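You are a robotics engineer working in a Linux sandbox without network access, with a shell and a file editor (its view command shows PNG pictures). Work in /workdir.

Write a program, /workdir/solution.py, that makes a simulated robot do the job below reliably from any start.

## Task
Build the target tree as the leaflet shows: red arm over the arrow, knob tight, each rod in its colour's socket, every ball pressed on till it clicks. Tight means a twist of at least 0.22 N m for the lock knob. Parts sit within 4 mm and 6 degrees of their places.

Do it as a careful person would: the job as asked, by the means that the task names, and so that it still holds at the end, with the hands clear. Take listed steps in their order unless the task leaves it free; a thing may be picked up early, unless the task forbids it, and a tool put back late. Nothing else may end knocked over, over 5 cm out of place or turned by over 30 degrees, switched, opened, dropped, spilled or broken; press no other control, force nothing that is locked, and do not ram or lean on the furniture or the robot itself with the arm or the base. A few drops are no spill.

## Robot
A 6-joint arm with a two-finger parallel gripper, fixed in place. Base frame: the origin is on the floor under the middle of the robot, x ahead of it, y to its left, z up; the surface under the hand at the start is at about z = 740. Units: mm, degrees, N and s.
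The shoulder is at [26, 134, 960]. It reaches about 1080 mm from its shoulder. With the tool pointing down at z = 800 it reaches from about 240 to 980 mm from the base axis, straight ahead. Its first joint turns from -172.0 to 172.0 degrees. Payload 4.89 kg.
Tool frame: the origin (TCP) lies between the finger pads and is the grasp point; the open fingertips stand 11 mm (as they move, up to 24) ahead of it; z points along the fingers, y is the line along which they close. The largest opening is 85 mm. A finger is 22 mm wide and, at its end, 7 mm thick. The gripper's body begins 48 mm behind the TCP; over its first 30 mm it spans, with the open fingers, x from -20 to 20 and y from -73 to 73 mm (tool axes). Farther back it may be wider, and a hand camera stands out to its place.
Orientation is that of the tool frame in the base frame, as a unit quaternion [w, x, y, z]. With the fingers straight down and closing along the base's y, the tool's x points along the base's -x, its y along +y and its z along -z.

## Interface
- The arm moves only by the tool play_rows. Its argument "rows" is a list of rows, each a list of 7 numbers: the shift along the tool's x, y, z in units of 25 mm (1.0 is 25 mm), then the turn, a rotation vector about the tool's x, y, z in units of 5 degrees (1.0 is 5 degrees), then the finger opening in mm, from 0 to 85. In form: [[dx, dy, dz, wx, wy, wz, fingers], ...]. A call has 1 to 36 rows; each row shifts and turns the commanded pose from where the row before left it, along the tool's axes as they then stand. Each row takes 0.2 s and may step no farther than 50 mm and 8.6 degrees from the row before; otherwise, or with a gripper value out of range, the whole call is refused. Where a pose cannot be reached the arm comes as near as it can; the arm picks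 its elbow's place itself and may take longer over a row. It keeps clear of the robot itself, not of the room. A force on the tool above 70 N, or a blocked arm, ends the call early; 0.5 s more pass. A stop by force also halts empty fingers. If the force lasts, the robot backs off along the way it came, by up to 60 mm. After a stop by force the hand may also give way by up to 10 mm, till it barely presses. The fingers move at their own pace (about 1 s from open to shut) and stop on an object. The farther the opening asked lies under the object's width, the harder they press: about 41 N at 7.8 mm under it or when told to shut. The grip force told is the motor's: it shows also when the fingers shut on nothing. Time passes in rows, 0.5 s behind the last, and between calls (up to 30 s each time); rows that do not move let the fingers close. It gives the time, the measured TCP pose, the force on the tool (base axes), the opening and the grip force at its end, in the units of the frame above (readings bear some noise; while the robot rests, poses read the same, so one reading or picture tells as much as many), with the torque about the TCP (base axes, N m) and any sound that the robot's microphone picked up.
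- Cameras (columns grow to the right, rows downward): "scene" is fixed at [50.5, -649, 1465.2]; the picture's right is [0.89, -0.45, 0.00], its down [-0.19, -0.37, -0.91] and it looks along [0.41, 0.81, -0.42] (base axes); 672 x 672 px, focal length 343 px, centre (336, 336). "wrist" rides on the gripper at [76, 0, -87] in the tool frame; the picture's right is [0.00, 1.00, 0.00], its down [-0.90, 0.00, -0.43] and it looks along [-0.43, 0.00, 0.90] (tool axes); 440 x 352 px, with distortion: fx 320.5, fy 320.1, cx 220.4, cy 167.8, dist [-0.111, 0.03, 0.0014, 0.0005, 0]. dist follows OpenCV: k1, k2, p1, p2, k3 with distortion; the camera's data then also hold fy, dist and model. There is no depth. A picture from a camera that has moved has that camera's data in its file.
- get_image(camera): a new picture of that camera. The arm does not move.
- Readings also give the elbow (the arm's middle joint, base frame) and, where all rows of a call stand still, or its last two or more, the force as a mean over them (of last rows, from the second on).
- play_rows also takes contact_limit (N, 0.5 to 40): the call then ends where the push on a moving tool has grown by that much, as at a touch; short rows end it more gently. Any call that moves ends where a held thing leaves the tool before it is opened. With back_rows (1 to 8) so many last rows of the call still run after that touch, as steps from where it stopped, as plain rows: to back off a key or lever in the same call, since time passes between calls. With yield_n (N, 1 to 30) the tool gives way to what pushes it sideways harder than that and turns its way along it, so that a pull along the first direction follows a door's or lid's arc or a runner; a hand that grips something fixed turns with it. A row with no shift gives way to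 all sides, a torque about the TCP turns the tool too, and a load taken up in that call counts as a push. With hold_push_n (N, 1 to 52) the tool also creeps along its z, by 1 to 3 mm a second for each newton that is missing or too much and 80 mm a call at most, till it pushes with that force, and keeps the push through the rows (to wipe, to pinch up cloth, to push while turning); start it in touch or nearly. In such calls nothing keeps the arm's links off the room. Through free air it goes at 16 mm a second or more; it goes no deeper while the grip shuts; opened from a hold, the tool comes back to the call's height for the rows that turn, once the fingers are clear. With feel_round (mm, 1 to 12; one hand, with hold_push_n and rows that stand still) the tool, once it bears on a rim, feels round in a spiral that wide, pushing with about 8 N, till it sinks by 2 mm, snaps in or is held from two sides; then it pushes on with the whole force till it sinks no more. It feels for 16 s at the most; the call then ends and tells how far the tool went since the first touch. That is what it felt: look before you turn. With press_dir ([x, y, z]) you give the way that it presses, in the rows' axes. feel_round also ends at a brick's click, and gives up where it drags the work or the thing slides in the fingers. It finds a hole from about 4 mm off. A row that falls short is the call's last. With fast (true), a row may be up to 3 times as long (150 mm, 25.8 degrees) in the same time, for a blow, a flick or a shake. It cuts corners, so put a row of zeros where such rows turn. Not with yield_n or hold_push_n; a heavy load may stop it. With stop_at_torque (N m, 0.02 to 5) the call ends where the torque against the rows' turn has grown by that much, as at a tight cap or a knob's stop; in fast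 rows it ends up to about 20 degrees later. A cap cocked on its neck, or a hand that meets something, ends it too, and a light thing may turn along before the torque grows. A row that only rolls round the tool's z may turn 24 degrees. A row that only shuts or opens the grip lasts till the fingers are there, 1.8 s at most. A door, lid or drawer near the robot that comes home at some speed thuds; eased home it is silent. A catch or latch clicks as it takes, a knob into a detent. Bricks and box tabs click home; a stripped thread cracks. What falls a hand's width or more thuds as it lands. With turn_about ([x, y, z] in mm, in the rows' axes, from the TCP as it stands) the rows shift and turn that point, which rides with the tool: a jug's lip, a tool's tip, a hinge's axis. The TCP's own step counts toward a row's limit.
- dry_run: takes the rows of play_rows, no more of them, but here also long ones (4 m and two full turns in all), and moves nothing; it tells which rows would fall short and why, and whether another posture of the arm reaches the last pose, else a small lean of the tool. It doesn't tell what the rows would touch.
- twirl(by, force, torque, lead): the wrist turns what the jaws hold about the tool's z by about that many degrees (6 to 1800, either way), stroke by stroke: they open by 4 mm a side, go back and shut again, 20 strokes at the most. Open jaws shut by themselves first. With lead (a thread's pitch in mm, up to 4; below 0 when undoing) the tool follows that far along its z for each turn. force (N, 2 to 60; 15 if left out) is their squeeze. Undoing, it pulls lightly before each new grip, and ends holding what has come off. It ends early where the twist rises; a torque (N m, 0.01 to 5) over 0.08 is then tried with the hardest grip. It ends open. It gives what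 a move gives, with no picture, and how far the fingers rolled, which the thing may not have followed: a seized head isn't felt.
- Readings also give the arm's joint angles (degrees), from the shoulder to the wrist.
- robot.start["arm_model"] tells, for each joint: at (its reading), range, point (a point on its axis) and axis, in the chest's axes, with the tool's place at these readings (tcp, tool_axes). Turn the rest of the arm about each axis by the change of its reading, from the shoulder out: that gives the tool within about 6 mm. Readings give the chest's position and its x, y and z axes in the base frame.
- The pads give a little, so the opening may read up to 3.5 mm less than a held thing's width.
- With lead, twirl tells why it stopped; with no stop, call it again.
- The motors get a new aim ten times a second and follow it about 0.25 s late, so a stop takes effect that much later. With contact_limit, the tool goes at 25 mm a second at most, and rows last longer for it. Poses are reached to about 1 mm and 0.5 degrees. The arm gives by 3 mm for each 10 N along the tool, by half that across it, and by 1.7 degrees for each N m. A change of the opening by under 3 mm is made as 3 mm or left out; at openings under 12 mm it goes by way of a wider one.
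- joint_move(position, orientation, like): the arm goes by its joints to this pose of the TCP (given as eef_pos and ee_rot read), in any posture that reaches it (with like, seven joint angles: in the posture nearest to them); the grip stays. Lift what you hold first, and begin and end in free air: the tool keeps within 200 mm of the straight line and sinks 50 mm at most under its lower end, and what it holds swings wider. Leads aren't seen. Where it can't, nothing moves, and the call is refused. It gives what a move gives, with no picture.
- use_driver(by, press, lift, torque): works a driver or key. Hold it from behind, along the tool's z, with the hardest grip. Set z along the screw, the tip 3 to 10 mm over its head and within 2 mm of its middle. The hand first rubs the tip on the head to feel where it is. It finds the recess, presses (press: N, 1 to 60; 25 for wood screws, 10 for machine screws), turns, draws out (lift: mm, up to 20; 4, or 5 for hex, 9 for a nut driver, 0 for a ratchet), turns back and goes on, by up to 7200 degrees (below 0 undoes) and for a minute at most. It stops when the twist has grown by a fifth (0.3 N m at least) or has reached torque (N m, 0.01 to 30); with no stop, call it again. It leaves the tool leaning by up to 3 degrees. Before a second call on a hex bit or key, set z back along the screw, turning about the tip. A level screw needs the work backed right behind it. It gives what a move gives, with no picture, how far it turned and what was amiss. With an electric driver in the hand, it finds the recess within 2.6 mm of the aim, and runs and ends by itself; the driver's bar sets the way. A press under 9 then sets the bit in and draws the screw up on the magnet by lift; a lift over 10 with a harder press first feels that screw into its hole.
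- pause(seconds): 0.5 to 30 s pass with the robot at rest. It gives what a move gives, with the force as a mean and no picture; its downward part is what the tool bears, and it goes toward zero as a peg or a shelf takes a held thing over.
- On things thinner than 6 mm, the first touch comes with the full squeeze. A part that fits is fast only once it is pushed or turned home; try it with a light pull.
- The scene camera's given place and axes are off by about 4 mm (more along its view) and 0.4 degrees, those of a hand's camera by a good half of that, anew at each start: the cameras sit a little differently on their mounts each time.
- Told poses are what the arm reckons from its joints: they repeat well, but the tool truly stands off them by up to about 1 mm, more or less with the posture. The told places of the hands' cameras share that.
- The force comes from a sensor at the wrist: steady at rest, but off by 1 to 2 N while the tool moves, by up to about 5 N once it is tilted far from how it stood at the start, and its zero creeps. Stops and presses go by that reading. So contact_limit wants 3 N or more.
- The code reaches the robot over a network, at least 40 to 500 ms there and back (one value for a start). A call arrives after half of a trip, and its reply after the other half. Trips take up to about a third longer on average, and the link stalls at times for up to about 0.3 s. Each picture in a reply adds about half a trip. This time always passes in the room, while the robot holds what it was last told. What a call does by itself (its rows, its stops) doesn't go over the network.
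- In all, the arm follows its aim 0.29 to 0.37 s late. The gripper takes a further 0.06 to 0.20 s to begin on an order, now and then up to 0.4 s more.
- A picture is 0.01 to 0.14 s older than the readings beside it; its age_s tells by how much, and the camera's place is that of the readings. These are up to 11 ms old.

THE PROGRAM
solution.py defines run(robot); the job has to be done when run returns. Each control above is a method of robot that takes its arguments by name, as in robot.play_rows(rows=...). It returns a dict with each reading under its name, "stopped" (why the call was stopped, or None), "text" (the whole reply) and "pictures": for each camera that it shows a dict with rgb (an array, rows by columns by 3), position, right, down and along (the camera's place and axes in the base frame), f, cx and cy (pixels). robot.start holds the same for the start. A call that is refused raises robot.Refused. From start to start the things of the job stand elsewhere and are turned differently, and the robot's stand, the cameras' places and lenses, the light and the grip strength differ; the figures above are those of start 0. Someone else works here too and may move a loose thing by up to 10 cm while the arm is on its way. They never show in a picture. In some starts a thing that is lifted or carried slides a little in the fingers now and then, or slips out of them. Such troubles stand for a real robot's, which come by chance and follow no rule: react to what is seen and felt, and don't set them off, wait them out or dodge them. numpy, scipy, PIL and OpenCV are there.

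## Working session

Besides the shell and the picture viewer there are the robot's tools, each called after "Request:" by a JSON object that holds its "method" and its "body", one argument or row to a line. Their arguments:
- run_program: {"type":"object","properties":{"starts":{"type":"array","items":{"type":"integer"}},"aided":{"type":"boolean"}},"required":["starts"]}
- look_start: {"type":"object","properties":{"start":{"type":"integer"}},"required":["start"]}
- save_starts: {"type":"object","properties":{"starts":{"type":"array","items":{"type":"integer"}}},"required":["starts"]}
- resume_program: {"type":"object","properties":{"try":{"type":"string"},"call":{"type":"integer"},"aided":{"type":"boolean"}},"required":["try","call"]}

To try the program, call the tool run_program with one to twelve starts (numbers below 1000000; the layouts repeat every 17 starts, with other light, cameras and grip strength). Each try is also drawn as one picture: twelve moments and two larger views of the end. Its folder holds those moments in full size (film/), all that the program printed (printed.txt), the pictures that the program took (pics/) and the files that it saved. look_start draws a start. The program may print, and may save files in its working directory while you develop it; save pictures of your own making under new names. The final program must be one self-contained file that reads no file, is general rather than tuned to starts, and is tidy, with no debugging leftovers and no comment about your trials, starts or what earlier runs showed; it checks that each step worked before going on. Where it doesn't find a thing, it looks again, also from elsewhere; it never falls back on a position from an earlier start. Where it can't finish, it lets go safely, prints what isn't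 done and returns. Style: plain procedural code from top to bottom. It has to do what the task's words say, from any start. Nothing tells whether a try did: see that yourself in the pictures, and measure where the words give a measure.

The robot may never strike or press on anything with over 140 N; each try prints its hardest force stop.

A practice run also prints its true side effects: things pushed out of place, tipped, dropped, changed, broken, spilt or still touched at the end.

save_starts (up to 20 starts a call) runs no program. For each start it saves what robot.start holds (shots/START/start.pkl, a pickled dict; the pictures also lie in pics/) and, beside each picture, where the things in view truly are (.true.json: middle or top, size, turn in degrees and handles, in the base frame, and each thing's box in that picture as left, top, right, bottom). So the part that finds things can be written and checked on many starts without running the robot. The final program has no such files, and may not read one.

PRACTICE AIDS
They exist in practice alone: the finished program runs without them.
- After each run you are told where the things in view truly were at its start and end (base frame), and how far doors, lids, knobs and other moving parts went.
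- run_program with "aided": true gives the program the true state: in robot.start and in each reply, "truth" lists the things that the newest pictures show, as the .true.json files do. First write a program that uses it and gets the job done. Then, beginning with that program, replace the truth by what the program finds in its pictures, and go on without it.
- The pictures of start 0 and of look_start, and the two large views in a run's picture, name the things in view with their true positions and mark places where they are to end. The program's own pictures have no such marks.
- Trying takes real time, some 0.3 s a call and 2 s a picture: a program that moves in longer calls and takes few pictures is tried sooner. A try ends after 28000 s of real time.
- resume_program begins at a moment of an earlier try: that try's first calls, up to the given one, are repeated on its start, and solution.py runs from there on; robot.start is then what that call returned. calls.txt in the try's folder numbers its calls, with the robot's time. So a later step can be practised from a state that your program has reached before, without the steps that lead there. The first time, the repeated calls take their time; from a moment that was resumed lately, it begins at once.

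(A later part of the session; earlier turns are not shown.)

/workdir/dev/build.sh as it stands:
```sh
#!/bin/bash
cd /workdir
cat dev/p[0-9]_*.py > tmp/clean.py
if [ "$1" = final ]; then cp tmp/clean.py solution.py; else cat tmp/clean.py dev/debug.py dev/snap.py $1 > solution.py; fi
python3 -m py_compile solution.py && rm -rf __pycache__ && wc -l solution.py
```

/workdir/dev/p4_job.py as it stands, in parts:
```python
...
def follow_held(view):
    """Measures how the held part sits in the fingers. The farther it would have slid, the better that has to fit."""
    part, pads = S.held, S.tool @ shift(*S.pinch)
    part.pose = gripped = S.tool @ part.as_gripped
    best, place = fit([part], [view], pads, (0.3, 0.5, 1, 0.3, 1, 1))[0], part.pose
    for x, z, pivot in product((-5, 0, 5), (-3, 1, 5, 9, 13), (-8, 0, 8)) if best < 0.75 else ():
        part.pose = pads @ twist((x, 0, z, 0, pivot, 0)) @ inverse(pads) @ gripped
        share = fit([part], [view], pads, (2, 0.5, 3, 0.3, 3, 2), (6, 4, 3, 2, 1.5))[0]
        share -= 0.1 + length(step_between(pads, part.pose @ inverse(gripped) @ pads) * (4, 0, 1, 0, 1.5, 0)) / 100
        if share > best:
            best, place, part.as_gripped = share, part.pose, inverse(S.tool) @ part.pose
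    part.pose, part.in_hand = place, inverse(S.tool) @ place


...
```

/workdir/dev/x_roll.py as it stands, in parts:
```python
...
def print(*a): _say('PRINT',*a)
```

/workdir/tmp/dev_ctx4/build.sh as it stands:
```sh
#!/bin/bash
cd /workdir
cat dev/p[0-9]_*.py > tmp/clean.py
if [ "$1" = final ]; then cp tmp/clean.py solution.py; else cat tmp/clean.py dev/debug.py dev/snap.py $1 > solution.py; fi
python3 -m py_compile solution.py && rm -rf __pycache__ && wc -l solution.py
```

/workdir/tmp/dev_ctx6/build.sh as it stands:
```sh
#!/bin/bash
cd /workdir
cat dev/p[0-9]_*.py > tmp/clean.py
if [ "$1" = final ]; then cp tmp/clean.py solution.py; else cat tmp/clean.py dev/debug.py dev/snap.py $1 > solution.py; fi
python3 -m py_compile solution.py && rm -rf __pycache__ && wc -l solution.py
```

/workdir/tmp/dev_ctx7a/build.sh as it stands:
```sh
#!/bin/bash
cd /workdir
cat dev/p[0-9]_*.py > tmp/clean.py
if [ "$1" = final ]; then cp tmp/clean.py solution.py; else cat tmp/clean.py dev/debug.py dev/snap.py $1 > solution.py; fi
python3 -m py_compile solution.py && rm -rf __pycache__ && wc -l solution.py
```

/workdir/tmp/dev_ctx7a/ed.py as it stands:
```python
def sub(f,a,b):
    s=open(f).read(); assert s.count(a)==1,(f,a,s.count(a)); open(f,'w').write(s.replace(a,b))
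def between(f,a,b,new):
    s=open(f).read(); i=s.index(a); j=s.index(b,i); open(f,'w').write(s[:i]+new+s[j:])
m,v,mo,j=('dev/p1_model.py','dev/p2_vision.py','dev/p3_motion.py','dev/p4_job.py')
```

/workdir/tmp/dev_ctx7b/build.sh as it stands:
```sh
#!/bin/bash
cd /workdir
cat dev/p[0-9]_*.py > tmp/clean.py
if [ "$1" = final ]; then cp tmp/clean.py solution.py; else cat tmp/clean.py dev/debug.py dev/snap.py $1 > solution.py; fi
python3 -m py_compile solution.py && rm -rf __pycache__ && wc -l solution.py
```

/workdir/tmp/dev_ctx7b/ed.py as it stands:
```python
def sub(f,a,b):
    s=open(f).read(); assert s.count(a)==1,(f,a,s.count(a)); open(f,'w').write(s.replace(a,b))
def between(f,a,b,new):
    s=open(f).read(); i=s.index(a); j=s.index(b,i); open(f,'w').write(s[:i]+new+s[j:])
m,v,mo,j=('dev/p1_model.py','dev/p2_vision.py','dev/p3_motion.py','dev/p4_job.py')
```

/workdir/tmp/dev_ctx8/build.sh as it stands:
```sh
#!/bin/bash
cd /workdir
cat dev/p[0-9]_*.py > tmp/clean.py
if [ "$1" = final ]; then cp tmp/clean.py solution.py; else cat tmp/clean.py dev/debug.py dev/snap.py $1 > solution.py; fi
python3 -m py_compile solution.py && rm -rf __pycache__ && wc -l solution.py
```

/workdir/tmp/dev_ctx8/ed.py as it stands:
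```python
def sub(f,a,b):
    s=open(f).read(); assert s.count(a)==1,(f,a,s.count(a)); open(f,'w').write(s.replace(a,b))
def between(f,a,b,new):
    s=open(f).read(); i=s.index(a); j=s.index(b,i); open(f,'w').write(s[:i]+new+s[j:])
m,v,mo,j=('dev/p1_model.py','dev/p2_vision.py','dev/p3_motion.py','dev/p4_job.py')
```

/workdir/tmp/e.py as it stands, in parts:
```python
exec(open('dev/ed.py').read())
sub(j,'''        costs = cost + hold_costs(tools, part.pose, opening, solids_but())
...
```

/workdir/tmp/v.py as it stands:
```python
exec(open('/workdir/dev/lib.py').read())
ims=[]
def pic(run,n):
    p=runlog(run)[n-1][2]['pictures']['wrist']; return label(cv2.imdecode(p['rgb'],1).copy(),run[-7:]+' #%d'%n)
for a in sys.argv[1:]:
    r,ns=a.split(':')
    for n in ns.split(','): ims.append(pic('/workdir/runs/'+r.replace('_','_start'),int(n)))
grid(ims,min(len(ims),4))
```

Request:
{"method": "resume_program", "body": {
  "try": "026_start113",
  "call": 62
}}

```text
start 113: the program ran to its end; ended at 394 s after 51 calls; force stops 0; side effects: none; picture: runs/028_start113/film.png
truly, at the start (base frame, mm): target tree foot middle [543.0, 376.0, 784.0], turned 82.0 degrees; five-arm hub middle [416.0, 502.0, 757.0], turned -26.0 degrees; red target rod middle [818.0, 278.0, 778.0], turned -42.0 degrees; blue target rod middle [918.0, 187.0, 800.0], turned -42.0 degrees; yellow target rod middle [785.0, 308.0, 785.0], turned -42.0 degrees; green target rod middle [852.0, 248.0, 808.0], turned -42.0 degrees; orange target rod middle [885.0, 218.0, 793.0], turned -42.0 degrees; lock knob middle [531.0, 532.0, 764.0], turned 92.0 degrees; target ball middle [717.0, 377.0, 756.0], turned -134.0 degrees; target ball middle [610.0, 148.0, 756.0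], turned 68.0 degrees; target ball middle [743.0, 47.0, 756.0], turned -52.0 degrees; target ball middle [876.0, 329.0, 756.0], turned 62.0 degrees; target ball middle [980.0, 404.0, 756.0], turned -105.0 degrees; large target ball middle [620.0, 273.0, 761.0], turned -56.0 degrees
truly, at the end (base frame, mm): target tree foot middle [543.0, 376.0, 784.0], turned 82.0 degrees; five-arm hub middle [548.0, 376.0, 802.0], turned 81.0 degrees; red target rod middle [818.0, 278.0, 778.0], turned -42.0 degrees; blue target rod middle [918.0, 187.0, 800.0], turned -42.0 degrees; yellow target rod middle [785.0, 308.0, 785.0], turned -42.0 degrees; green target rod middle [852.0, 248.0, 808.0], turned -42.0 degrees; orange target rod middle [885.0, 218.0, 793.0], turned -42.0 degrees; lock knob middle [543.0, 376.0, 841.0], turned 172.0 degrees; target ball middle [717.0, 377.0, 756.0], turned -134.0 degrees; target ball middle [610.0, 148.0, 756.0], turned 68.0 degrees; target ball middle [743.0, 47.0, 756.0], turned -52.0 degrees; target ball middle [876.0, 329.0, 756.0], turned 62.0 degrees; target ball middle [980.0, 404.0, 756.0], turned -105.0 degrees; large target ball middle [620.0, 273.0, 761.0], turned -56.0 degrees; ball holder middle [728.0, 191.0, 745.0], turned -45.0 degrees; target tree leaflet middle [734.0, 663.0, 873.0], turned -53.0 degrees
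slipped
built 2 of 13; sim 394 s, real 307 s, calls 51
```

```bash
cd /workdir && head -14 runs/028_start113/debug.txt | cut -c1-200; grep -n "PLAN_GRASP\|plan_grasp\|find_fallen" runs/028_start113/debug.txt; python3 tmp/v.py 028_113:1,6
```

```text
PRINT slipped
  #2 set_fingers 1  t 140.8 [530.3, 531.7, 811.3] F [-0.3, 0.4, -0.3] o 8.1  mean force: [-0.42, 0.33, -0.34]
  #3 straight 14 {'contact_limit': 4} t 142.5 [530.4, 531.8, 806.7] F [-0.4, 0.3, 0.3] o 8.1  stopped in row 4: CONTACT
  #4 set_fingers 1  t 144.0 [530.4, 531.8, 806.7] F [-0.5, 0.3, 0.1] o 20.0  mean force: [-0.5, 0.15, 0.08]
  #5 straight 6 {'contact_limit': 15} t 146.6 [530.2, 531.6, 847.0] F [-0.1, 0.2, -0.3] o 20.0  
SURVEY 
  #7 travel 13  t 150.8 [156.1, 587.5, 1080.1] F [-0.2, -0.1, 0.2] o 85.2  
  #9 travel 9  t 154.2 [371.0, 376.4, 1079.9] F [-0.4, 0.3, 0.0] o 85.2  
  #11 travel 9  t 157.7 [582.2, 163.4, 1079.1] F [-0.5, 0.4, 0.0] o 85.2  
  #13 travel 9  t 161.1 [797.5, -46.4, 1079.9] F [-0.8, -0.3, -0.2] o 85.2  
  #15 travel 6  t 164.9 [859.2, 101.0, 1081.0] F [0.1, 0.2, -0.7] o 85.2  
  #17 travel 8  t 168.1 [744.8, 327.0, 1080.2] F [-0.3, -0.3, -0.3] o 85.2  
  #19 travel 9  t 171.5 [531.6, 538.1, 1078.4] F [-0.4, -0.4, -0.3] o 85.2  
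  #21 travel 9  t 174.9 [317.7, 749.9, 1079.6] F [-0.2, 0.0, 0.1] o 85.2  
23:    find_fallen 2.6s ('0.92', array([530.2, 532.2, 760. ]), '')
24:PLAN_GRASP lock knob
25:    plan_grasp 0.1s ('lean 0 h21 bite 10 o44', 'roll 1 tilt 0', 'seat')
```

View /workdir/tmp/m.png

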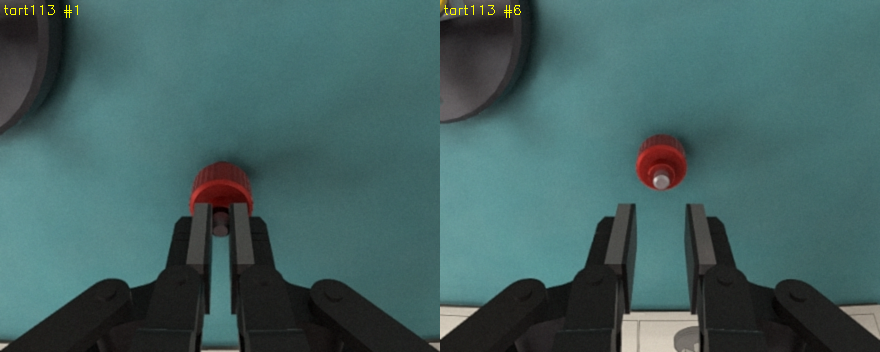

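```bash
cd /workdir && dev/build.sh && rm -rf tmp/dev_ctx8b && cp -r dev tmp/dev_ctx8b
```

```text
1641 solution.py
```

Request:
{"method": "run_program", "body": {
  "starts": [117,118,119,120,121,122,123,124,125,126,127,128]
}}

```text
start 117: the program ran to its end; ended at 782 s after 334 calls; force stops 0; side effects: none; picture: runs/029_start117/film.png
truly, at the start (base frame, mm): target tree foot middle [687.0, 422.0, 784.0], turned 78.0 degrees; five-arm hub middle [451.0, 411.0, 757.0], turned -102.0 degrees; red target rod middle [812.0, 254.0, 778.0], turned -45.0 degrees; blue target rod middle [907.0, 158.0, 800.0], turned -45.0 degrees; yellow target rod middle [781.0, 286.0, 785.0], turned -45.0 degrees; green target rod middle [844.0, 222.0, 808.0], turned -45.0 degrees; orange target rod middle [875.0, 190.0, 793.0], turned -45.0 degrees; lock knob middle [495.0, 524.0, 764.0], turned 116.0 degrees; target ball middle [950.0, 336.0, 756.0], turned -16.0 degrees; target ball middle [589.0, 188.0, 756.0], turned 61.0 degrees; target ball middle [579.0, 277.0, 756.0], turned 58.0 degrees; target ball middle [876.0, 372.0, 756.0], turned -74.0 degrees; target ball middle [830.0, 13.0, 756.0], turned -86.0 degrees; large target ball middle [779.0, 41.0, 761.0], turned 19.0 degrees; ball holder middle [689.0, 186.0, 745.0], turned -43.0 degrees; rod holder middle [844.0, 222.0, 752.0], turned -45.0 degrees
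truly, at the end (base frame, mm): target tree foot middle [687.0, 422.0, 784.0], turned 78.0 degrees; five-arm hub middle [692.0, 422.0, 802.0], turned 79.0 degrees; red target rod middle [743.0, 411.0, 827.0], turned -36.0 degrees; blue target rod middle [720.0, 481.0, 846.0], turned 24.0 degrees; yellow target rod middle [647.0, 467.0, 833.0], turned -23.0 degrees; green target rod middle [622.0, 393.0, 853.0], turned -29.0 degrees; orange target rod middle [694.0, 359.0, 840.0], turned -45.0 degrees; lock knob middle [687.0, 422.0, 841.0], turned -165.0 degrees; target ball middle [590.0, 379.0, 916.0], turned -9.0 degrees; target ball middle [698.0, 332.0, 890.0], turned 36.0 degrees; target ball middle [763.0, 407.0, 864.0], turned 72.0 degrees; target ball middle [630.0, 485.0, 877.0], turned -53.0 degrees; target ball middle [736.0, 509.0, 903.0], turned -53.0 degrees; large target ball middle [687.0, 422.0, 878.0], turned 51.0 degrees; target tree leaflet middle [792.0, 650.0, 873.0], turned -46.0 degrees; ball holder middle [689.0, 186.0, 745.0], turned -43.0 degrees
the hub is not where it was seen
built 13 of 13; sim 782 s, real 948 s, calls 334

start 118: the program ran to its end; ended at 818 s after 318 calls; force stops 0; side effects: none; picture: runs/029_start118/film.png
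truly, at the start (base frame, mm): target tree foot middle [389.0, 409.0, 784.0], turned -59.0 degrees; five-arm hub middle [445.0, 568.0, 757.0], turned -143.0 degrees; red target rod middle [707.0, 312.0, 778.0], turned -40.0 degrees; blue target rod middle [810.0, 225.0, 800.0], turned -40.0 degrees; yellow target rod middle [673.0, 341.0, 785.0], turned -40.0 degrees; green target rod middle [742.0, 283.0, 808.0], turned -40.0 degrees; orange target rod middle [776.0, 254.0, 793.0], turned -40.0 degrees; lock knob middle [561.0, 394.0, 764.0], turned 1.0 degrees; target ball middle [589.0, 470.0, 756.0], turned -130.0 degrees; target ball middle [728.0, 79.0, 756.0], turned 152.0 degrees; target ball middle [491.0, 307.0, 756.0], turned 89.0 degrees; target ball middle [773.0, 371.0, 756.0], turned -177.0 degrees; target ball middle [556.0, 279.0, 756.0], turned 144.0 degrees; large target ball middle [709.0, 462.0, 761.0], turned -113.0 degrees
truly, at the end (base frame, mm): target tree foot middle [389.0, 409.0, 784.0], turned -59.0 degrees; five-arm hub middle [385.0, 407.0, 802.0], turned -58.0 degrees; red target rod middle [341.0, 379.0, 827.0], turned -124.0 degrees; blue target rod middle [405.0, 343.0, 846.0], turned -24.0 degrees; yellow target rod middle [449.0, 404.0, 833.0], turned -37.0 degrees; green target rod middle [417.0, 475.0, 853.0], turned -10.0 degrees; orange target rod middle [341.0, 450.0, 840.0], turned 10.0 degrees; lock knob middle [389.0, 409.0, 841.0], turned 105.0 degrees; target ball middle [324.0, 369.0, 864.0], turned 99.0 degrees; target ball middle [430.0, 507.0, 916.0], turned -156.0 degrees; target ball middle [474.0, 402.0, 877.0], turned 85.0 degrees; target ball middle [413.0, 313.0, 903.0], turned 168.0 degrees; target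 ball middle [319.0, 468.0, 890.0], turned -162.0 degrees; large target ball middle [389.0, 409.0, 878.0], turned -109.0 degrees
built 13 of 13; sim 818 s, real 1003 s, calls 318

start 119: the program ran to its end; ended at 795 s after 321 calls; force stops 0; side effects: none; picture: runs/029_start119/film.png
truly, at the start (base frame, mm): target tree foot middle [517.0, 455.0, 784.0], turned -67.0 degrees; five-arm hub middle [352.0, 617.0, 757.0], turned -168.0 degrees; blue target rod middle [883.0, 340.0, 800.0], turned -37.0 degrees; yellow target rod middle [739.0, 447.0, 785.0], turned -37.0 degrees; green target rod middle [811.0, 394.0, 808.0], turned -37.0 degrees; orange target rod middle [847.0, 367.0, 793.0], turned -37.0 degrees; lock knob middle [448.0, 691.0, 764.0], turned -125.0 degrees; target ball middle [845.0, 184.0, 756.0], turned 155.0 degrees; target ball middle [656.0, 402.0, 756.0], turned -158.0 degrees; target ball middle [640.0, 200.0, 756.0], turned 88.0 degrees; target ball middle [592.0, 326.0, 756.0], turned -22.0 degrees; large target ball middle [553.0, 282.0, 761.0], turned -31.0 degrees
truly, at the end (base frame, mm): target tree foot middle [517.0, 455.0, 784.0], turned -67.0 degrees; five-arm hub middle [513.0, 453.0, 802.0], turned -67.0 degrees; red target rod middle [465.0, 433.0, 827.0], turned -28.0 degrees; blue target rod middle [523.0, 388.0, 846.0], turned -4.0 degrees; yellow target rod middle [576.0, 442.0, 833.0], turned -28.0 degrees; green target rod middle [554.0, 516.0, 853.0], turned -25.0 degrees; orange target rod middle [475.0, 503.0, 840.0], turned 0.0 degrees; lock knob middle [517.0, 455.0, 841.0], turned -49.0 degrees; target ball middle [571.0, 547.0, 916.0], turned -172.0 degrees; target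 ball middle [600.0, 436.0, 877.0], turned -166.0 degrees; target ball middle [526.0, 356.0, 903.0], turned 85.0 degrees; target ball middle [457.0, 524.0, 890.0], turned 129.0 degrees; target ball middle [446.0, 425.0, 864.0], turned -9.0 degrees; large target ball middle [517.0, 455.0, 878.0], turned -16.0 degrees; target tree leaflet middle [774.0, 694.0, 873.0], turned -50.0 degrees; ball holder middle [728.0, 262.0, 745.0], turned -45.0 degrees
[slid] ball for the orange rod [-0.3 -0.  -4.9 -0.  -1.5 -0. ]
the ball for the green rod is not where it was seen
built 13 of 13; sim 795 s, real 959 s, calls 321

start 120: the program ran to its end; ended at 708 s after 293 calls; force stops 0; side effects: none; picture: runs/029_start120/film.png
truly, at the start (base frame, mm): target tree foot middle [609.0, 506.0, 784.0], turned -100.0 degrees; five-arm hub middle [413.0, 726.0, 757.0], turned -32.0 degrees; red target rod middle [807.0, 372.0, 778.0], turned -41.0 degrees; blue target rod middle [908.0, 282.0, 800.0], turned -41.0 degrees; yellow target rod middle [773.0, 401.0, 785.0], turned -41.0 degrees; green target rod middle [841.0, 342.0, 808.0], turned -41.0 degrees; orange target rod middle [874.0, 312.0, 793.0], turned -41.0 degrees; lock knob middle [320.0, 542.0, 764.0], turned 108.0 degrees; target ball middle [814.0, 118.0, 756.0], turned 175.0 degrees; target ball middle [678.0, 183.0, 756.0], turned 61.0 degrees; target ball middle [558.0, 320.0, 756.0], turned 73.0 degrees; target ball middle [487.0, 349.0, 756.0], turned -101.0 degrees; target ball middle [588.0, 360.0, 756.0], turned -120.0 degrees; large target ball middle [673.0, 386.0, 761.0], turned -44.0 degrees; ball holder middle [728.0, 262.0, 745.0], turned -45.0 degrees
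truly, at the end (base frame, mm): target tree foot middle [609.0, 506.0, 784.0], turned -100.0 degrees; five-arm hub middle [604.0, 507.0, 802.0], turned -99.0 degrees; red target rod middle [553.0, 515.0, 827.0], turned -11.0 degrees; blue target rod middle [577.0, 446.0, 846.0], turned 5.0 degrees; yellow target rod middle [651.0, 463.0, 833.0], turned -31.0 degrees; green target rod middle [672.0, 537.0, 853.0], turned -32.0 degrees; orange target rod middle [599.0, 569.0, 840.0], turned -10.0 degrees; lock knob middle [609.0, 506.0, 841.0], turned -177.0 degrees; target ball middle [704.0, 553.0, 916.0], turned -151.0 degrees; target ball middle [562.0, 418.0, 903.0], turned 86.0 degrees; target ball middle [668.0, 446.0, 877.0], turned 66.0 degrees; target ball middle [532.0, 519.0, 864.0], turned -91.0 degrees; target ball middle [595.0, 597.0, 890.0], turned -115.0 degrees; large target ball middle [609.0, 506.0, 878.0], turned -33.0 degrees; target tree leaflet middle [808.0, 610.0, 873.0], turned -47.0 degrees; ball holder middle [728.0, 262.0, 745.0], turned -45.0 degrees
built 13 of 13; sim 708 s, real 919 s, calls 293

start 121: the program ran to its end; ended at 882 s after 317 calls; force stops 0; side effects: none; picture: runs/029_start121/film.png
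truly, at the start (base frame, mm): target tree foot middle [525.0, 377.0, 784.0], turned 179.0 degrees; five-arm hub middle [327.0, 440.0, 757.0], turned -26.0 degrees; red target rod middle [743.0, 220.0, 778.0], turned -38.0 degrees; blue target rod middle [850.0, 137.0, 800.0], turned -38.0 degrees; yellow target rod middle [708.0, 248.0, 785.0], turned -38.0 degrees; green target rod middle [779.0, 192.0, 808.0], turned -38.0 degrees; orange target rod middle [815.0, 165.0, 793.0], turned -38.0 degrees; lock knob middle [490.0, 200.0, 764.0], turned -113.0 degrees; target ball middle [797.0, 20.0, 756.0], turned -136.0 degrees; target ball middle [460.0, 148.0, 756.0], turned -33.0 degrees; target ball middle [733.0, 35.0, 756.0], turned 121.0 degrees; target ball middle [681.0, 332.0, 756.0], turned 80.0 degrees; target ball middle [979.0, 190.0, 756.0], turned -137.0 degrees; large target ball middle [896.0, 51.0, 761.0], turned -179.0 degrees; ball holder middle [658.0, 120.0, 745.0], turned -45.0 degrees; rod holder middle [779.0, 192.0, 752.0], turned -38.0 degrees
truly, at the end (base frame, mm): target tree foot middle [525.0, 377.0, 784.0], turned 179.0 degrees; five-arm hub middle [525.0, 382.0, 802.0], turned 180.0 degrees; red target rod middle [526.0, 434.0, 827.0], turned 1.0 degrees; blue target rod middle [461.0, 398.0, 846.0], turned 6.0 degrees; yellow target rod middle [490.0, 329.0, 833.0], turned -36.0 degrees; green target rod middle [567.0, 320.0, 853.0], turned -34.0 degrees; orange target rod middle [586.0, 397.0, 840.0], turned -26.0 degrees; lock knob middle [525.0, 377.0, 841.0], turned -11.0 degrees; target ball middle [431.0, 408.0, 903.0], turned -87.0 degrees; target ball middle [526.0, 455.0, 864.0], turned 6.0 degrees; target ball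 middle [613.0, 406.0, 890.0], turned 117.0 degrees; target ball middle [476.0, 309.0, 877.0], turned 48.0 degrees; target ball middle [588.0, 291.0, 916.0], turned -138.0 degrees; large target ball middle [525.0, 377.0, 878.0], turned -145.0 degrees; target tree leaflet middle [765.0, 559.0, 873.0], turned -49.0 degrees; ball holder middle [658.0, 120.0, 745.0], turned -45.0 degrees
the lock knob is not where it was seen
built 13 of 13; sim 882 s, real 1019 s, calls 317

start 122: the program ran to its end; ended at 874 s after 296 calls; force stops 0; side effects: none; picture: runs/029_start122/film.png
truly, at the start (base frame, mm): target tree foot middle [522.0, 447.0, 784.0], turned 77.0 degrees; five-arm hub middle [383.0, 674.0, 757.0], turned -56.0 degrees; red target rod middle [861.0, 309.0, 778.0], turned -40.0 degrees; blue target rod middle [965.0, 222.0, 800.0], turned -40.0 degrees; yellow target rod middle [826.0, 337.0, 785.0], turned -40.0 degrees; green target rod middle [896.0, 280.0, 808.0], turned -40.0 degrees; orange target rod middle [930.0, 251.0, 793.0], turned -40.0 degrees; lock knob middle [710.0, 539.0, 764.0], turned -131.0 degrees; target ball middle [632.0, 284.0, 756.0], turned -90.0 degrees; target ball middle [916.0, 92.0, 756.0], turned -5.0 degrees; target ball middle [670.0, 166.0, 756.0], turned 148.0 degrees; target ball middle [714.0, 437.0, 756.0], turned -113.0 degrees; large target ball middle [749.0, 99.0, 761.0], turned 132.0 degrees
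truly, at the end (base frame, mm): target tree foot middle [522.0, 447.0, 784.0], turned 77.0 degrees; five-arm hub middle [527.0, 446.0, 802.0], turned 77.0 degrees; red target rod middle [578.0, 434.0, 827.0], turned -38.0 degrees; blue target rod middle [557.0, 504.0, 846.0], turned 23.0 degrees; yellow target rod middle [483.0, 492.0, 833.0], turned 5.0 degrees; green target rod middle [457.0, 418.0, 853.0], turned -23.0 degrees; orange target rod middle [528.0, 383.0, 840.0], turned -16.0 degrees; lock knob middle [522.0, 447.0, 841.0], turned -32.0 degrees; target ball middle [425.0, 404.0, 916.0], turned -38.0 degrees; target ball middle [598.0, 429.0, 864.0], turned -84.0 degrees; target ball middle [573.0, 531.0, 903.0], turned 28.0 degrees; target ball middle [467.0, 510.0, 877.0], turned -166.0 degrees; target ball middle [531.0, 355.0, 890.0], turned -132.0 degrees; large target ball middle [522.0, 447.0, 878.0], turned 169.0 degrees; target tree leaflet middle [795.0, 657.0, 873.0], turned -42.0 degrees; ball holder middle [764.0, 226.0, 745.0], turned -45.0 degrees
built 13 of 13; sim 874 s, real 1037 s, calls 296

start 123: the program ran to its end; ended at 725 s after 294 calls; force stops 0; side effects: none; picture: runs/029_start123/film.png
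truly, at the start (base frame, mm): target tree foot middle [507.0, 320.0, 784.0], turned 52.0 degrees; five-arm hub middle [350.0, 431.0, 757.0], turned 117.0 degrees; red target rod middle [767.0, 249.0, 778.0], turned -41.0 degrees; blue target rod middle [868.0, 160.0, 800.0], turned -41.0 degrees; yellow target rod middle [733.0, 279.0, 785.0], turned -41.0 degrees; green target rod middle [800.0, 219.0, 808.0], turned -41.0 degrees; orange target rod middle [834.0, 190.0, 793.0], turned -41.0 degrees; lock knob middle [531.0, 525.0, 764.0], turned 46.0 degrees; target ball middle [925.0, 247.0, 756.0], turned -81.0 degrees; target ball middle [575.0, 445.0, 756.0], turned -113.0 degrees; target ball middle [645.0, 464.0, 756.0], turned -101.0 degrees; target ball middle [589.0, 241.0, 756.0], turned 63.0 degrees; target ball middle [1014.0, 226.0, 756.0], turned -128.0 degrees; large target ball middle [642.0, 315.0, 761.0], turned 47.0 degrees; ball holder middle [693.0, 156.0, 745.0], turned -45.0 degrees; rod holder middle [800.0, 219.0, 752.0], turned -41.0 degrees
truly, at the end (base frame, mm): target tree foot middle [507.0, 320.0, 784.0], turned 51.0 degrees; five-arm hub middle [510.0, 317.0, 802.0], turned 52.0 degrees; red target rod middle [551.0, 285.0, 827.0], turned -39.0 degrees; blue target rod middle [563.0, 357.0, 846.0], turned -15.0 degrees; yellow target rod middle [491.0, 378.0, 833.0], turned -9.0 degrees; green target rod middle [436.0, 323.0, 853.0], turned -27.0 degrees; orange target rod middle [484.0, 260.0, 840.0], turned -22.0 degrees; lock knob middle [507.0, 320.0, 841.0], turned 118.0 degrees; target ball middle [589.0, 375.0, 903.0], turned -66.0 degrees; target ball middle [567.0, 272.0, 864.0], turned -86.0 degrees; target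 ball middle [484.0, 402.0, 877.0], turned -96.0 degrees; target ball middle [475.0, 234.0, 890.0], turned -83.0 degrees; target ball middle [400.0, 325.0, 916.0], turned 174.0 degrees; large target ball middle [507.0, 320.0, 878.0], turned 45.0 degrees; ball holder middle [693.0, 156.0, 745.0], turned -45.0 degrees; rod holder middle [800.0, 220.0, 752.0], turned -41.0 degrees
built 13 of 13; sim 725 s, real 918 s, calls 294

start 124: the program ran to its end; ended at 844 s after 298 calls; force stops 0; side effects: none; picture: runs/029_start124/film.png
truly, at the start (base frame, mm): target tree foot middle [505.0, 329.0, 784.0], turned -114.0 degrees; five-arm hub middle [326.0, 465.0, 757.0], turned 141.0 degrees; red target rod middle [745.0, 218.0, 778.0], turned -47.0 degrees; blue target rod middle [837.0, 119.0, 800.0], turned -47.0 degrees; yellow target rod middle [714.0, 251.0, 785.0], turned -47.0 degrees; green target rod middle [776.0, 185.0, 808.0], turned -47.0 degrees; orange target rod middle [807.0, 152.0, 793.0], turned -47.0 degrees; lock knob middle [360.0, 305.0, 764.0], turned -147.0 degrees; target ball middle [474.0, 187.0, 756.0], turned -14.0 degrees; target ball middle [567.0, 63.0, 756.0], turned 168.0 degrees; target ball middle [734.0, 14.0, 756.0], turned -63.0 degrees; target ball middle [603.0, 427.0, 756.0], turned -132.0 degrees; target ball middle [563.0, 198.0, 756.0], turned -67.0 degrees; large target ball middle [637.0, 290.0, 761.0], turned -97.0 degrees; ball holder middle [658.0, 120.0, 745.0], turned -45.0 degrees
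truly, at the end (base frame, mm): target tree foot middle [505.0, 329.0, 784.0], turned -114.0 degrees; five-arm hub middle [501.0, 331.0, 802.0], turned -113.0 degrees; red target rod middle [454.0, 352.0, 827.0], turned -23.0 degrees; blue target rod middle [461.0, 279.0, 846.0], turned -16.0 degrees; yellow target rod middle [536.0, 278.0, 833.0], turned -46.0 degrees; green target rod middle [575.0, 345.0, 853.0], turned -37.0 degrees; orange target rod middle [512.0, 393.0, 840.0], turned -5.0 degrees; lock knob middle [505.0, 329.0, 841.0], turned -68.0 degrees; target ball middle [514.0, 421.0, 890.0], turned 28.0 degrees; target ball middle [440.0, 255.0, 903.0], turned -168.0 degrees; target ball middle [610.0, 353.0, 916.0], turned -42.0 degrees; target ball middle [435.0, 360.0, 864.0], turned -68.0 degrees; target ball middle [548.0, 257.0, 877.0], turned -47.0 degrees; large target ball middle [505.0, 329.0, 878.0], turned -98.0 degrees; ball holder middle [658.0, 120.0, 745.0], turned -45.0 degrees; target tree leaflet middle [789.0, 509.0, 873.0], turned -46.0 degrees
built 13 of 13; sim 844 s, real 1024 s, calls 298

start 125: the program ran to its end; ended at 704 s after 299 calls; force stops 0; side effects: none; picture: runs/029_start125/film.png
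truly, at the start (base frame, mm): target tree foot middle [592.0, 467.0, 784.0], turned -54.0 degrees; five-arm hub middle [440.0, 683.0, 757.0], turned -157.0 degrees; red target rod middle [793.0, 345.0, 778.0], turned -37.0 degrees; blue target rod middle [901.0, 263.0, 800.0], turned -37.0 degrees; yellow target rod middle [757.0, 372.0, 785.0], turned -37.0 degrees; green target rod middle [829.0, 318.0, 808.0], turned -37.0 degrees; orange target rod middle [865.0, 290.0, 793.0], turned -37.0 degrees; lock knob middle [526.0, 317.0, 764.0], turned -96.0 degrees; target ball middle [713.0, 442.0, 756.0], turned -21.0 degrees; target ball middle [709.0, 65.0, 756.0], turned -2.0 degrees; target ball middle [422.0, 418.0, 756.0], turned 125.0 degrees; target ball middle [896.0, 128.0, 756.0], turned -75.0 degrees; target ball middle [567.0, 267.0, 756.0], turned -60.0 degrees; large target ball middle [778.0, 110.0, 761.0], turned 157.0 degrees; ball holder middle [693.0, 226.0, 745.0], turned -45.0 degrees
truly, at the end (base frame, mm): target tree foot middle [592.0, 467.0, 784.0], turned -54.0 degrees; five-arm hub middle [588.0, 465.0, 802.0], turned -54.0 degrees; red target rod middle [547.0, 434.0, 827.0], turned -28.0 degrees; blue target rod middle [614.0, 403.0, 846.0], turned -16.0 degrees; yellow target rod middle [652.0, 468.0, 833.0], turned -44.0 degrees; green target rod middle [614.0, 535.0, 853.0], turned -20.0 degrees; orange target rod middle [541.0, 505.0, 840.0], turned 28.0 degrees; lock knob middle [592.0, 467.0, 841.0], turned 19.0 degrees; target ball middle [518.0, 521.0, 890.0], turned -80.0 degrees; target ball middle [624.0, 373.0, 903.0], turned 8.0 degrees; target ball middle [530.0, 421.0, 864.0], turned 127.0 degrees; target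 ball middle [625.0, 569.0, 916.0], turned -33.0 degrees; target ball middle [677.0, 468.0, 877.0], turned -53.0 degrees; large target ball middle [592.0, 467.0, 878.0], turned -166.0 degrees; target tree leaflet middle [801.0, 581.0, 873.0], turned -47.0 degrees; ball holder middle [693.0, 226.0, 745.0], turned -45.0 degrees
[slid] blue rod [-1.2  0.1  7.5 -0.  -2.2  0. ]
built 13 of 13; sim 704 s, real 910 s, calls 299

start 126: the program ran to its end; ended at 765 s after 298 calls; force stops 0; side effects: none; picture: runs/029_start126/film.png
truly, at the start (base frame, mm): target tree foot middle [625.0, 486.0, 784.0], turned -145.0 degrees; five-arm hub middle [346.0, 502.0, 757.0], turned 66.0 degrees; red target rod middle [817.0, 303.0, 778.0], turned -48.0 degrees; blue target rod middle [908.0, 204.0, 800.0], turned -48.0 degrees; yellow target rod middle [787.0, 337.0, 785.0], turned -48.0 degrees; green target rod middle [847.0, 270.0, 808.0], turned -48.0 degrees; orange target rod middle [877.0, 237.0, 793.0], turned -48.0 degrees; lock knob middle [541.0, 559.0, 764.0], turned -29.0 degrees; target ball middle [990.0, 337.0, 756.0], turned -63.0 degrees; target ball middle [414.0, 418.0, 756.0], turned -73.0 degrees; target ball middle [625.0, 170.0, 756.0], turned 88.0 degrees; target ball middle [609.0, 313.0, 756.0], turned 99.0 degrees; target ball middle [559.0, 330.0, 756.0], turned 49.0 degrees; large target ball middle [694.0, 317.0, 761.0], turned -61.0 degrees; ball holder middle [693.0, 226.0, 745.0], turned -45.0 degrees
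truly, at the end (base frame, mm): target tree foot middle [625.0, 486.0, 784.0], turned -145.0 degrees; five-arm hub middle [622.0, 490.0, 802.0], turned -146.0 degrees; red target rod middle [593.0, 533.0, 827.0], turned -16.0 degrees; blue target rod middle [560.0, 467.0, 846.0], turned -2.0 degrees; yellow target rod middle [623.0, 426.0, 833.0], turned -21.0 degrees; green target rod middle [692.0, 462.0, 853.0], turned -42.0 degrees; orange target rod middle [664.0, 536.0, 840.0], turned -25.0 degrees; lock knob middle [625.0, 486.0, 841.0], turned 61.0 degrees; target ball middle [725.0, 450.0, 916.0], turned -56.0 degrees; target ball middle [582.0, 550.0, 864.0], turned -59.0 degrees; target ball middle [530.0, 458.0, 903.0], turned 105.0 degrees; target ball middle [681.0, 558.0, 890.0], turned 116.0 degrees; target ball middle [622.0, 402.0, 877.0], turned 43.0 degrees; large target ball middle [625.0, 486.0, 878.0], turned -89.0 degrees; target tree leaflet middle [819.0, 598.0, 873.0], turned -39.0 degrees; ball holder middle [695.0, 224.0, 745.0], turned -46.0 degrees
built 13 of 13; sim 765 s, real 961 s, calls 298

start 127: the program ran to its end; ended at 775 s after 294 calls; force stops 0; side effects: none; picture: runs/029_start127/film.png
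truly, at the start (base frame, mm): target tree foot middle [534.0, 497.0, 784.0], turned -49.0 degrees; five-arm hub middle [347.0, 640.0, 757.0], turned -169.0 degrees; red target rod middle [735.0, 340.0, 778.0], turned -48.0 degrees; blue target rod middle [826.0, 240.0, 800.0], turned -48.0 degrees; yellow target rod middle [705.0, 373.0, 785.0], turned -48.0 degrees; green target rod middle [765.0, 306.0, 808.0], turned -48.0 degrees; orange target rod middle [795.0, 273.0, 793.0], turned -48.0 degrees; lock knob middle [497.0, 613.0, 764.0], turned -88.0 degrees; target ball middle [800.0, 124.0, 756.0], turned -125.0 degrees; target ball middle [936.0, 341.0, 756.0], turned 165.0 degrees; target ball middle [519.0, 343.0, 756.0], turned 74.0 degrees; target ball middle [692.0, 97.0, 756.0], turned 126.0 degrees; target ball middle [421.0, 411.0, 756.0], turned 159.0 degrees; large target ball middle [689.0, 468.0, 761.0], turned -142.0 degrees; ball holder middle [658.0, 262.0, 745.0], turned -45.0 degrees; rod holder middle [765.0, 306.0, 752.0], turned -48.0 degrees
truly, at the end (base frame, mm): target tree foot middle [534.0, 497.0, 784.0], turned -49.0 degrees; five-arm hub middle [531.0, 494.0, 802.0], turned -49.0 degrees; red target rod middle [492.0, 460.0, 827.0], turned -23.0 degrees; blue target rod middle [560.0, 435.0, 846.0], turned -19.0 degrees; yellow target rod middle [594.0, 502.0, 833.0], turned -19.0 degrees; green target rod middle [550.0, 566.0, 853.0], turned -5.0 degrees; orange target rod middle [480.0, 530.0, 840.0], turned -7.0 degrees; lock knob middle [534.0, 497.0, 841.0], turned -17.0 degrees; target ball middle [573.0, 405.0, 903.0], turned -116.0 degrees; target ball middle [558.0, 601.0, 916.0], turned -158.0 degrees; target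 ball middle [618.0, 504.0, 877.0], turned 93.0 degrees; target ball middle [456.0, 545.0, 890.0], turned 177.0 degrees; target ball middle [476.0, 446.0, 864.0], turned 156.0 degrees; large target ball middle [534.0, 497.0, 878.0], turned -135.0 degrees; target tree leaflet middle [752.0, 668.0, 873.0], turned -37.0 degrees; ball holder middle [658.0, 262.0, 745.0], turned -45.0 degrees
built 13 of 13; sim 775 s, real 945 s, calls 294

start 128: the program ran to its end; ended at 1085 s after 453 calls; force stops 0; side effects: none; picture: runs/029_start128/film.png
truly, at the start (base frame, mm): target tree foot middle [571.0, 364.0, 784.0], turned 148.0 degrees; five-arm hub middle [504.0, 551.0, 757.0], turned -52.0 degrees; red target rod middle [821.0, 298.0, 778.0], turned -41.0 degrees; blue target rod middle [924.0, 210.0, 800.0], turned -41.0 degrees; yellow target rod middle [787.0, 327.0, 785.0], turned -41.0 degrees; green target rod middle [855.0, 268.0, 808.0], turned -41.0 degrees; orange target rod middle [890.0, 239.0, 793.0], turned -41.0 degrees; lock knob middle [439.0, 448.0, 764.0], turned 64.0 degrees; target ball middle [662.0, 421.0, 756.0], turned 91.0 degrees; target ball middle [847.0, 118.0, 756.0], turned -68.0 degrees; target ball middle [657.0, 298.0, 756.0], turned 24.0 degrees; target ball middle [695.0, 485.0, 756.0], turned 140.0 degrees; target ball middle [596.0, 229.0, 756.0], turned -46.0 degrees; large target ball middle [844.0, 7.0, 761.0], turned 142.0 degrees; ball holder middle [728.0, 191.0, 745.0], turned -45.0 degrees
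truly, at the end (base frame, mm): target tree foot middle [571.0, 364.0, 784.0], turned 148.0 degrees; five-arm hub middle [573.0, 368.0, 802.0], turned 149.0 degrees; red target rod middle [600.0, 412.0, 827.0], turned -26.0 degrees; blue target rod middle [527.0, 415.0, 846.0], turned 14.0 degrees; yellow target rod middle [515.0, 341.0, 833.0], turned -31.0 degrees; green target rod middle [577.0, 293.0, 853.0], turned -43.0 degrees; orange target rod middle [633.0, 349.0, 840.0], turned -38.0 degrees; lock knob middle [571.0, 364.0, 841.0], turned 144.0 degrees; target ball middle [493.0, 332.0, 877.0], turned -168.0 degrees; target ball middle [580.0, 258.0, 916.0], turned -60.0 degrees; target ball middle [507.0, 440.0, 903.0], turned -46.0 degrees; target ball middle [660.0, 343.0, 890.0], turned 154.0 degrees; target ball middle [611.0, 430.0, 864.0], turned -46.0 degrees; large target ball middle [571.0, 364.0, 878.0], turned 171.0 degrees; ball holder middle [728.0, 191.0, 745.0], turned -45.0 degrees; rod holder middle [855.0, 269.0, 752.0], turned -41.0 degrees
the hub slipped out of the fingers
the large ball is not where it was seen
built 13 of 13; sim 1085 s, real 1309 s, calls 453
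```

```bash
cd /workdir; cat > tmp/chk.py <<'EOF'
import glob,re,sys,numpy as np
for f in sorted(glob.glob('runs/%s*/debug.txt'%sys.argv[1])):
    t=open(f).read()
    heard=re.findall(r'heard: ([a-z, ]+)',t); F=[np.linalg.norm(eval(x)) for x in re.findall(r' F (\[[^\]]*\])',t)]
    print(f[14:-10],'snaps',sum(h.count('snap') for h in heard),'other',[h.strip() for h in heard if 'snap' not in h],'twist',len(re.findall('twist at the wrist rose',t)),'maxF %.0f'%max(F),'wiggle',t.count('WIGGLE'),'feel',t.count('feel_round'),'inspect',t.count('INSPECT'))
EOF
python3 tmp/chk.py 029; grep -n -B14 -A12 "SLID" runs/029_start119/debug.txt | cut -c1-190; grep -n -B6 "PRINT" runs/029_start119/debug.txt | cut -c1-190;  grep find_all runs/029_start119/debug.txt | grep -o "('green rod'[^)]*)\]*" 
```

```text
117 snaps 6 other [] twist 1 maxF 18 wiggle 0 feel 0 inspect 1
118 snaps 6 other [] twist 1 maxF 18 wiggle 0 feel 0 inspect 1
119 snaps 6 other [] twist 1 maxF 19 wiggle 0 feel 0 inspect 1
120 snaps 6 other [] twist 1 maxF 28 wiggle 0 feel 0 inspect 1
121 snaps 6 other [] twist 1 maxF 20 wiggle 0 feel 0 inspect 1
122 snaps 6 other [] twist 1 maxF 18 wiggle 0 feel 0 inspect 1
123 snaps 6 other [] twist 1 maxF 19 wiggle 0 feel 0 inspect 1
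124 snaps 6 other [] twist 1 maxF 19 wiggle 0 feel 0 inspect 1
125 snaps 6 other [] twist 1 maxF 19 wiggle 0 feel 0 inspect 1
126 snaps 6 other [] twist 1 maxF 26 wiggle 0 feel 0 inspect 1
127 snaps 6 other [] twist 1 maxF 19 wiggle 0 feel 0 inspect 1
128 snaps 6 other [] twist 1 maxF 27 wiggle 0 feel 0 inspect 1
306-PICK ball for the orange rod
307-  #229 travel 8  t 603.5 [639.6, 200.5, 853.7] F [0.1, 0.3, 0.4] o 41.4  
308-    fit #230 grip ball for the orange rod 1.00/49 [ 0.1 -0.3 -0.   0.  -0.   0. ] 
309-  #231 straight 1  t 604.9 [639.8, 200.7, 845.1] F [-0.2, -0.1, 0.4] o 41.4  
310-  #232 straight 4 {'contact_limit': 8} t 608.8 [640.0, 199.8, 767.3] F [-0.2, 0.0, 0.5] o 41.4  
311-    fit #233 grip ball for the orange rod 0.98/111 [ 0.  -0.3 -0.  -0.  -0.   0. ] 
312-  #234 straight 1 {'contact_limit': 8} t 610.1 [640.0, 200.1, 768.5] F [-0.2, 0.2, 0.4] o 41.4  
313-  #235 set_fingers 1  t 611.7 [640.0, 199.9, 768.5] F [-0.1, -0.2, 0.3] o 24.1  mean force: [-0.09, -0.1, 0.45]
314-  #236 straight 5 {'contact_limit': 12} t 614.2 [640.7, 200.4, 808.4] F [-0.1, 0.1, -0.5] o 24.1  
315-MOUNT ball for the orange rod
316-  #237 travel 36  t 622.6 [709.5, 439.5, 872.4] F [-0.4, 0.3, 0.5] o 23.7  
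317-  #238 travel 36  t 630.6 [475.2, 595.3, 938.9] F [-0.7, 1.4, 0.8] o 23.7  
318-  #239 travel 6  t 632.6 [439.2, 543.2, 938.3] F [-1.1, 1.4, 1.3] o 23.7 seat[-0.8  0.5 42.9] 
319-    fit #240 follow_held ball for the orange rod 0.08/53 [-0.   0.1 -0.4 -0.  -0.  -0. ] 
320:    SLID [-0.3 -0.  -4.9 -0.  -1.5 -0. ] 
321-    fit #240 follow_carrier hub 0.86/909 [ 0.1 -0.1  0.1  0.   0.  -0.1] 
322-    fit #240 follow_carrier orange rod 0.87/90 [ 0.  -0.   0.   0.2 -0.1  0. ] 
323-  #241 straight 2 {'contact_limit': 8} t 635.9 [449.5, 531.3, 908.7] F [-0.9, 1.4, 1.4] o 23.7 seat[-0.3  0.6 14.2] 
324-    fit #242 follow_held ball for the orange rod 0.98/50 [ 0.  -0.   0.  -0.   0.5 -0. ] 
325-    fit #242 follow_carrier hub 0.86/811 [0.2 0.1 0.2 0.  0.  0. ] 
326-    fit #242 follow_carrier orange rod 0.89/81 [-0.  -0.   0.   0.1  0.1 -0. ] 
327-  #243 straight 10 {'contact_limit': 4} t 639.1 [454.7, 526.9, 897.6] F [-1.3, 2.2, 2.2] o 23.7 seat[-0.8 -0.5  1.2] stopped in row 10: CONTACT
328-  #244 press 8 {'hold_push_n': 12} t 641.5 [454.5, 527.4, 896.9] F [-4.3, 5.0, 9.8] o 23.7 seat[-0.  -0.9  0.9] mean force: [-3.78, 4.71, 8.82]
329-  #245 press 8 {'hold_push_n': 18} t 644.0 [454.9, 527.2, 896.0] F [-6.0, 6.9, 15.4] o 23.7 seat[ 0.1 -1.1 -0.1] mean force: [-5.82, 6.6, 14.14] | heard: snap
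330-  #246 press 6 {'hold_push_n': 1.5} t 646.0 [454.6, 526.9, 896.3] F [-0.1, 2.7, 1.0] o 23.7 seat[-0.1 -0.7  0.1] mean force: [-1.05, 3.09, 3.09]
331-  #247 set_fingers 1  t 647.2 [454.7, 527.1, 896.2] F [-1.0, 1.1, 1.7] o 35.5  mean force: [-0.99, 1.19, 1.59]
332-  #248 straight 7  t 649.4 [435.5, 549.2, 948.8] F [-0.7, 0.9, 0.9] o 35.5  
367-PICK ball for the green rod
368-  #269 travel 11  t 693.8 [842.3, 184.7, 853.6] F [-1.1, 0.3, 0.5] o 40.7  
369-    fit #270 grip ball for the green rod 0.98/60 [ 0.1 -0.4  0.   0.  -0.   0. ] 
370-  #271 straight 1  t 695.2 [842.0, 184.6, 844.8] F [-1.1, 0.3, 0.7] o 40.7  
371-  #272 straight 4 {'contact_limit': 8} t 699.0 [842.5, 185.3, 767.1] F [-1.1, 0.7, 1.0] o 40.7  
372-    fit #273 grip ball for the green rod 0.45/132 [ 0. -0. -0.  0. -0.  0.] 
373:PRINT the ball for the green rod is not where it was seen
('green rod', [812.0, 391.0, 744.0])
('green rod', [892.0, 438.0, 740.0])
('green rod', [810.0, 394.0, 744.0])
('green rod', [845.0, 185.0, 740.0])
('green rod', [537.0, 490.0, 797.0])
('green rod', [793.0, 122.0, 740.0])
```

```bash
cd /workdir && grep -l Traceback runs/*/debug.txt; python3 - <<'EOF'
exec(open('dev/ed.py').read())
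sub(j,"product((-5, 0, 5), (-3, 1, 5, 9, 13), (-8, 0, 8))","product((-5, 0, 5), range(-7, 14, 4), (-8, 0, 8))")
EOF
dev/build.sh
```

```text
runs/014_start19/debug.txt
runs/014_start20/debug.txt
runs/014_start21/debug.txt
1641 solution.py
```

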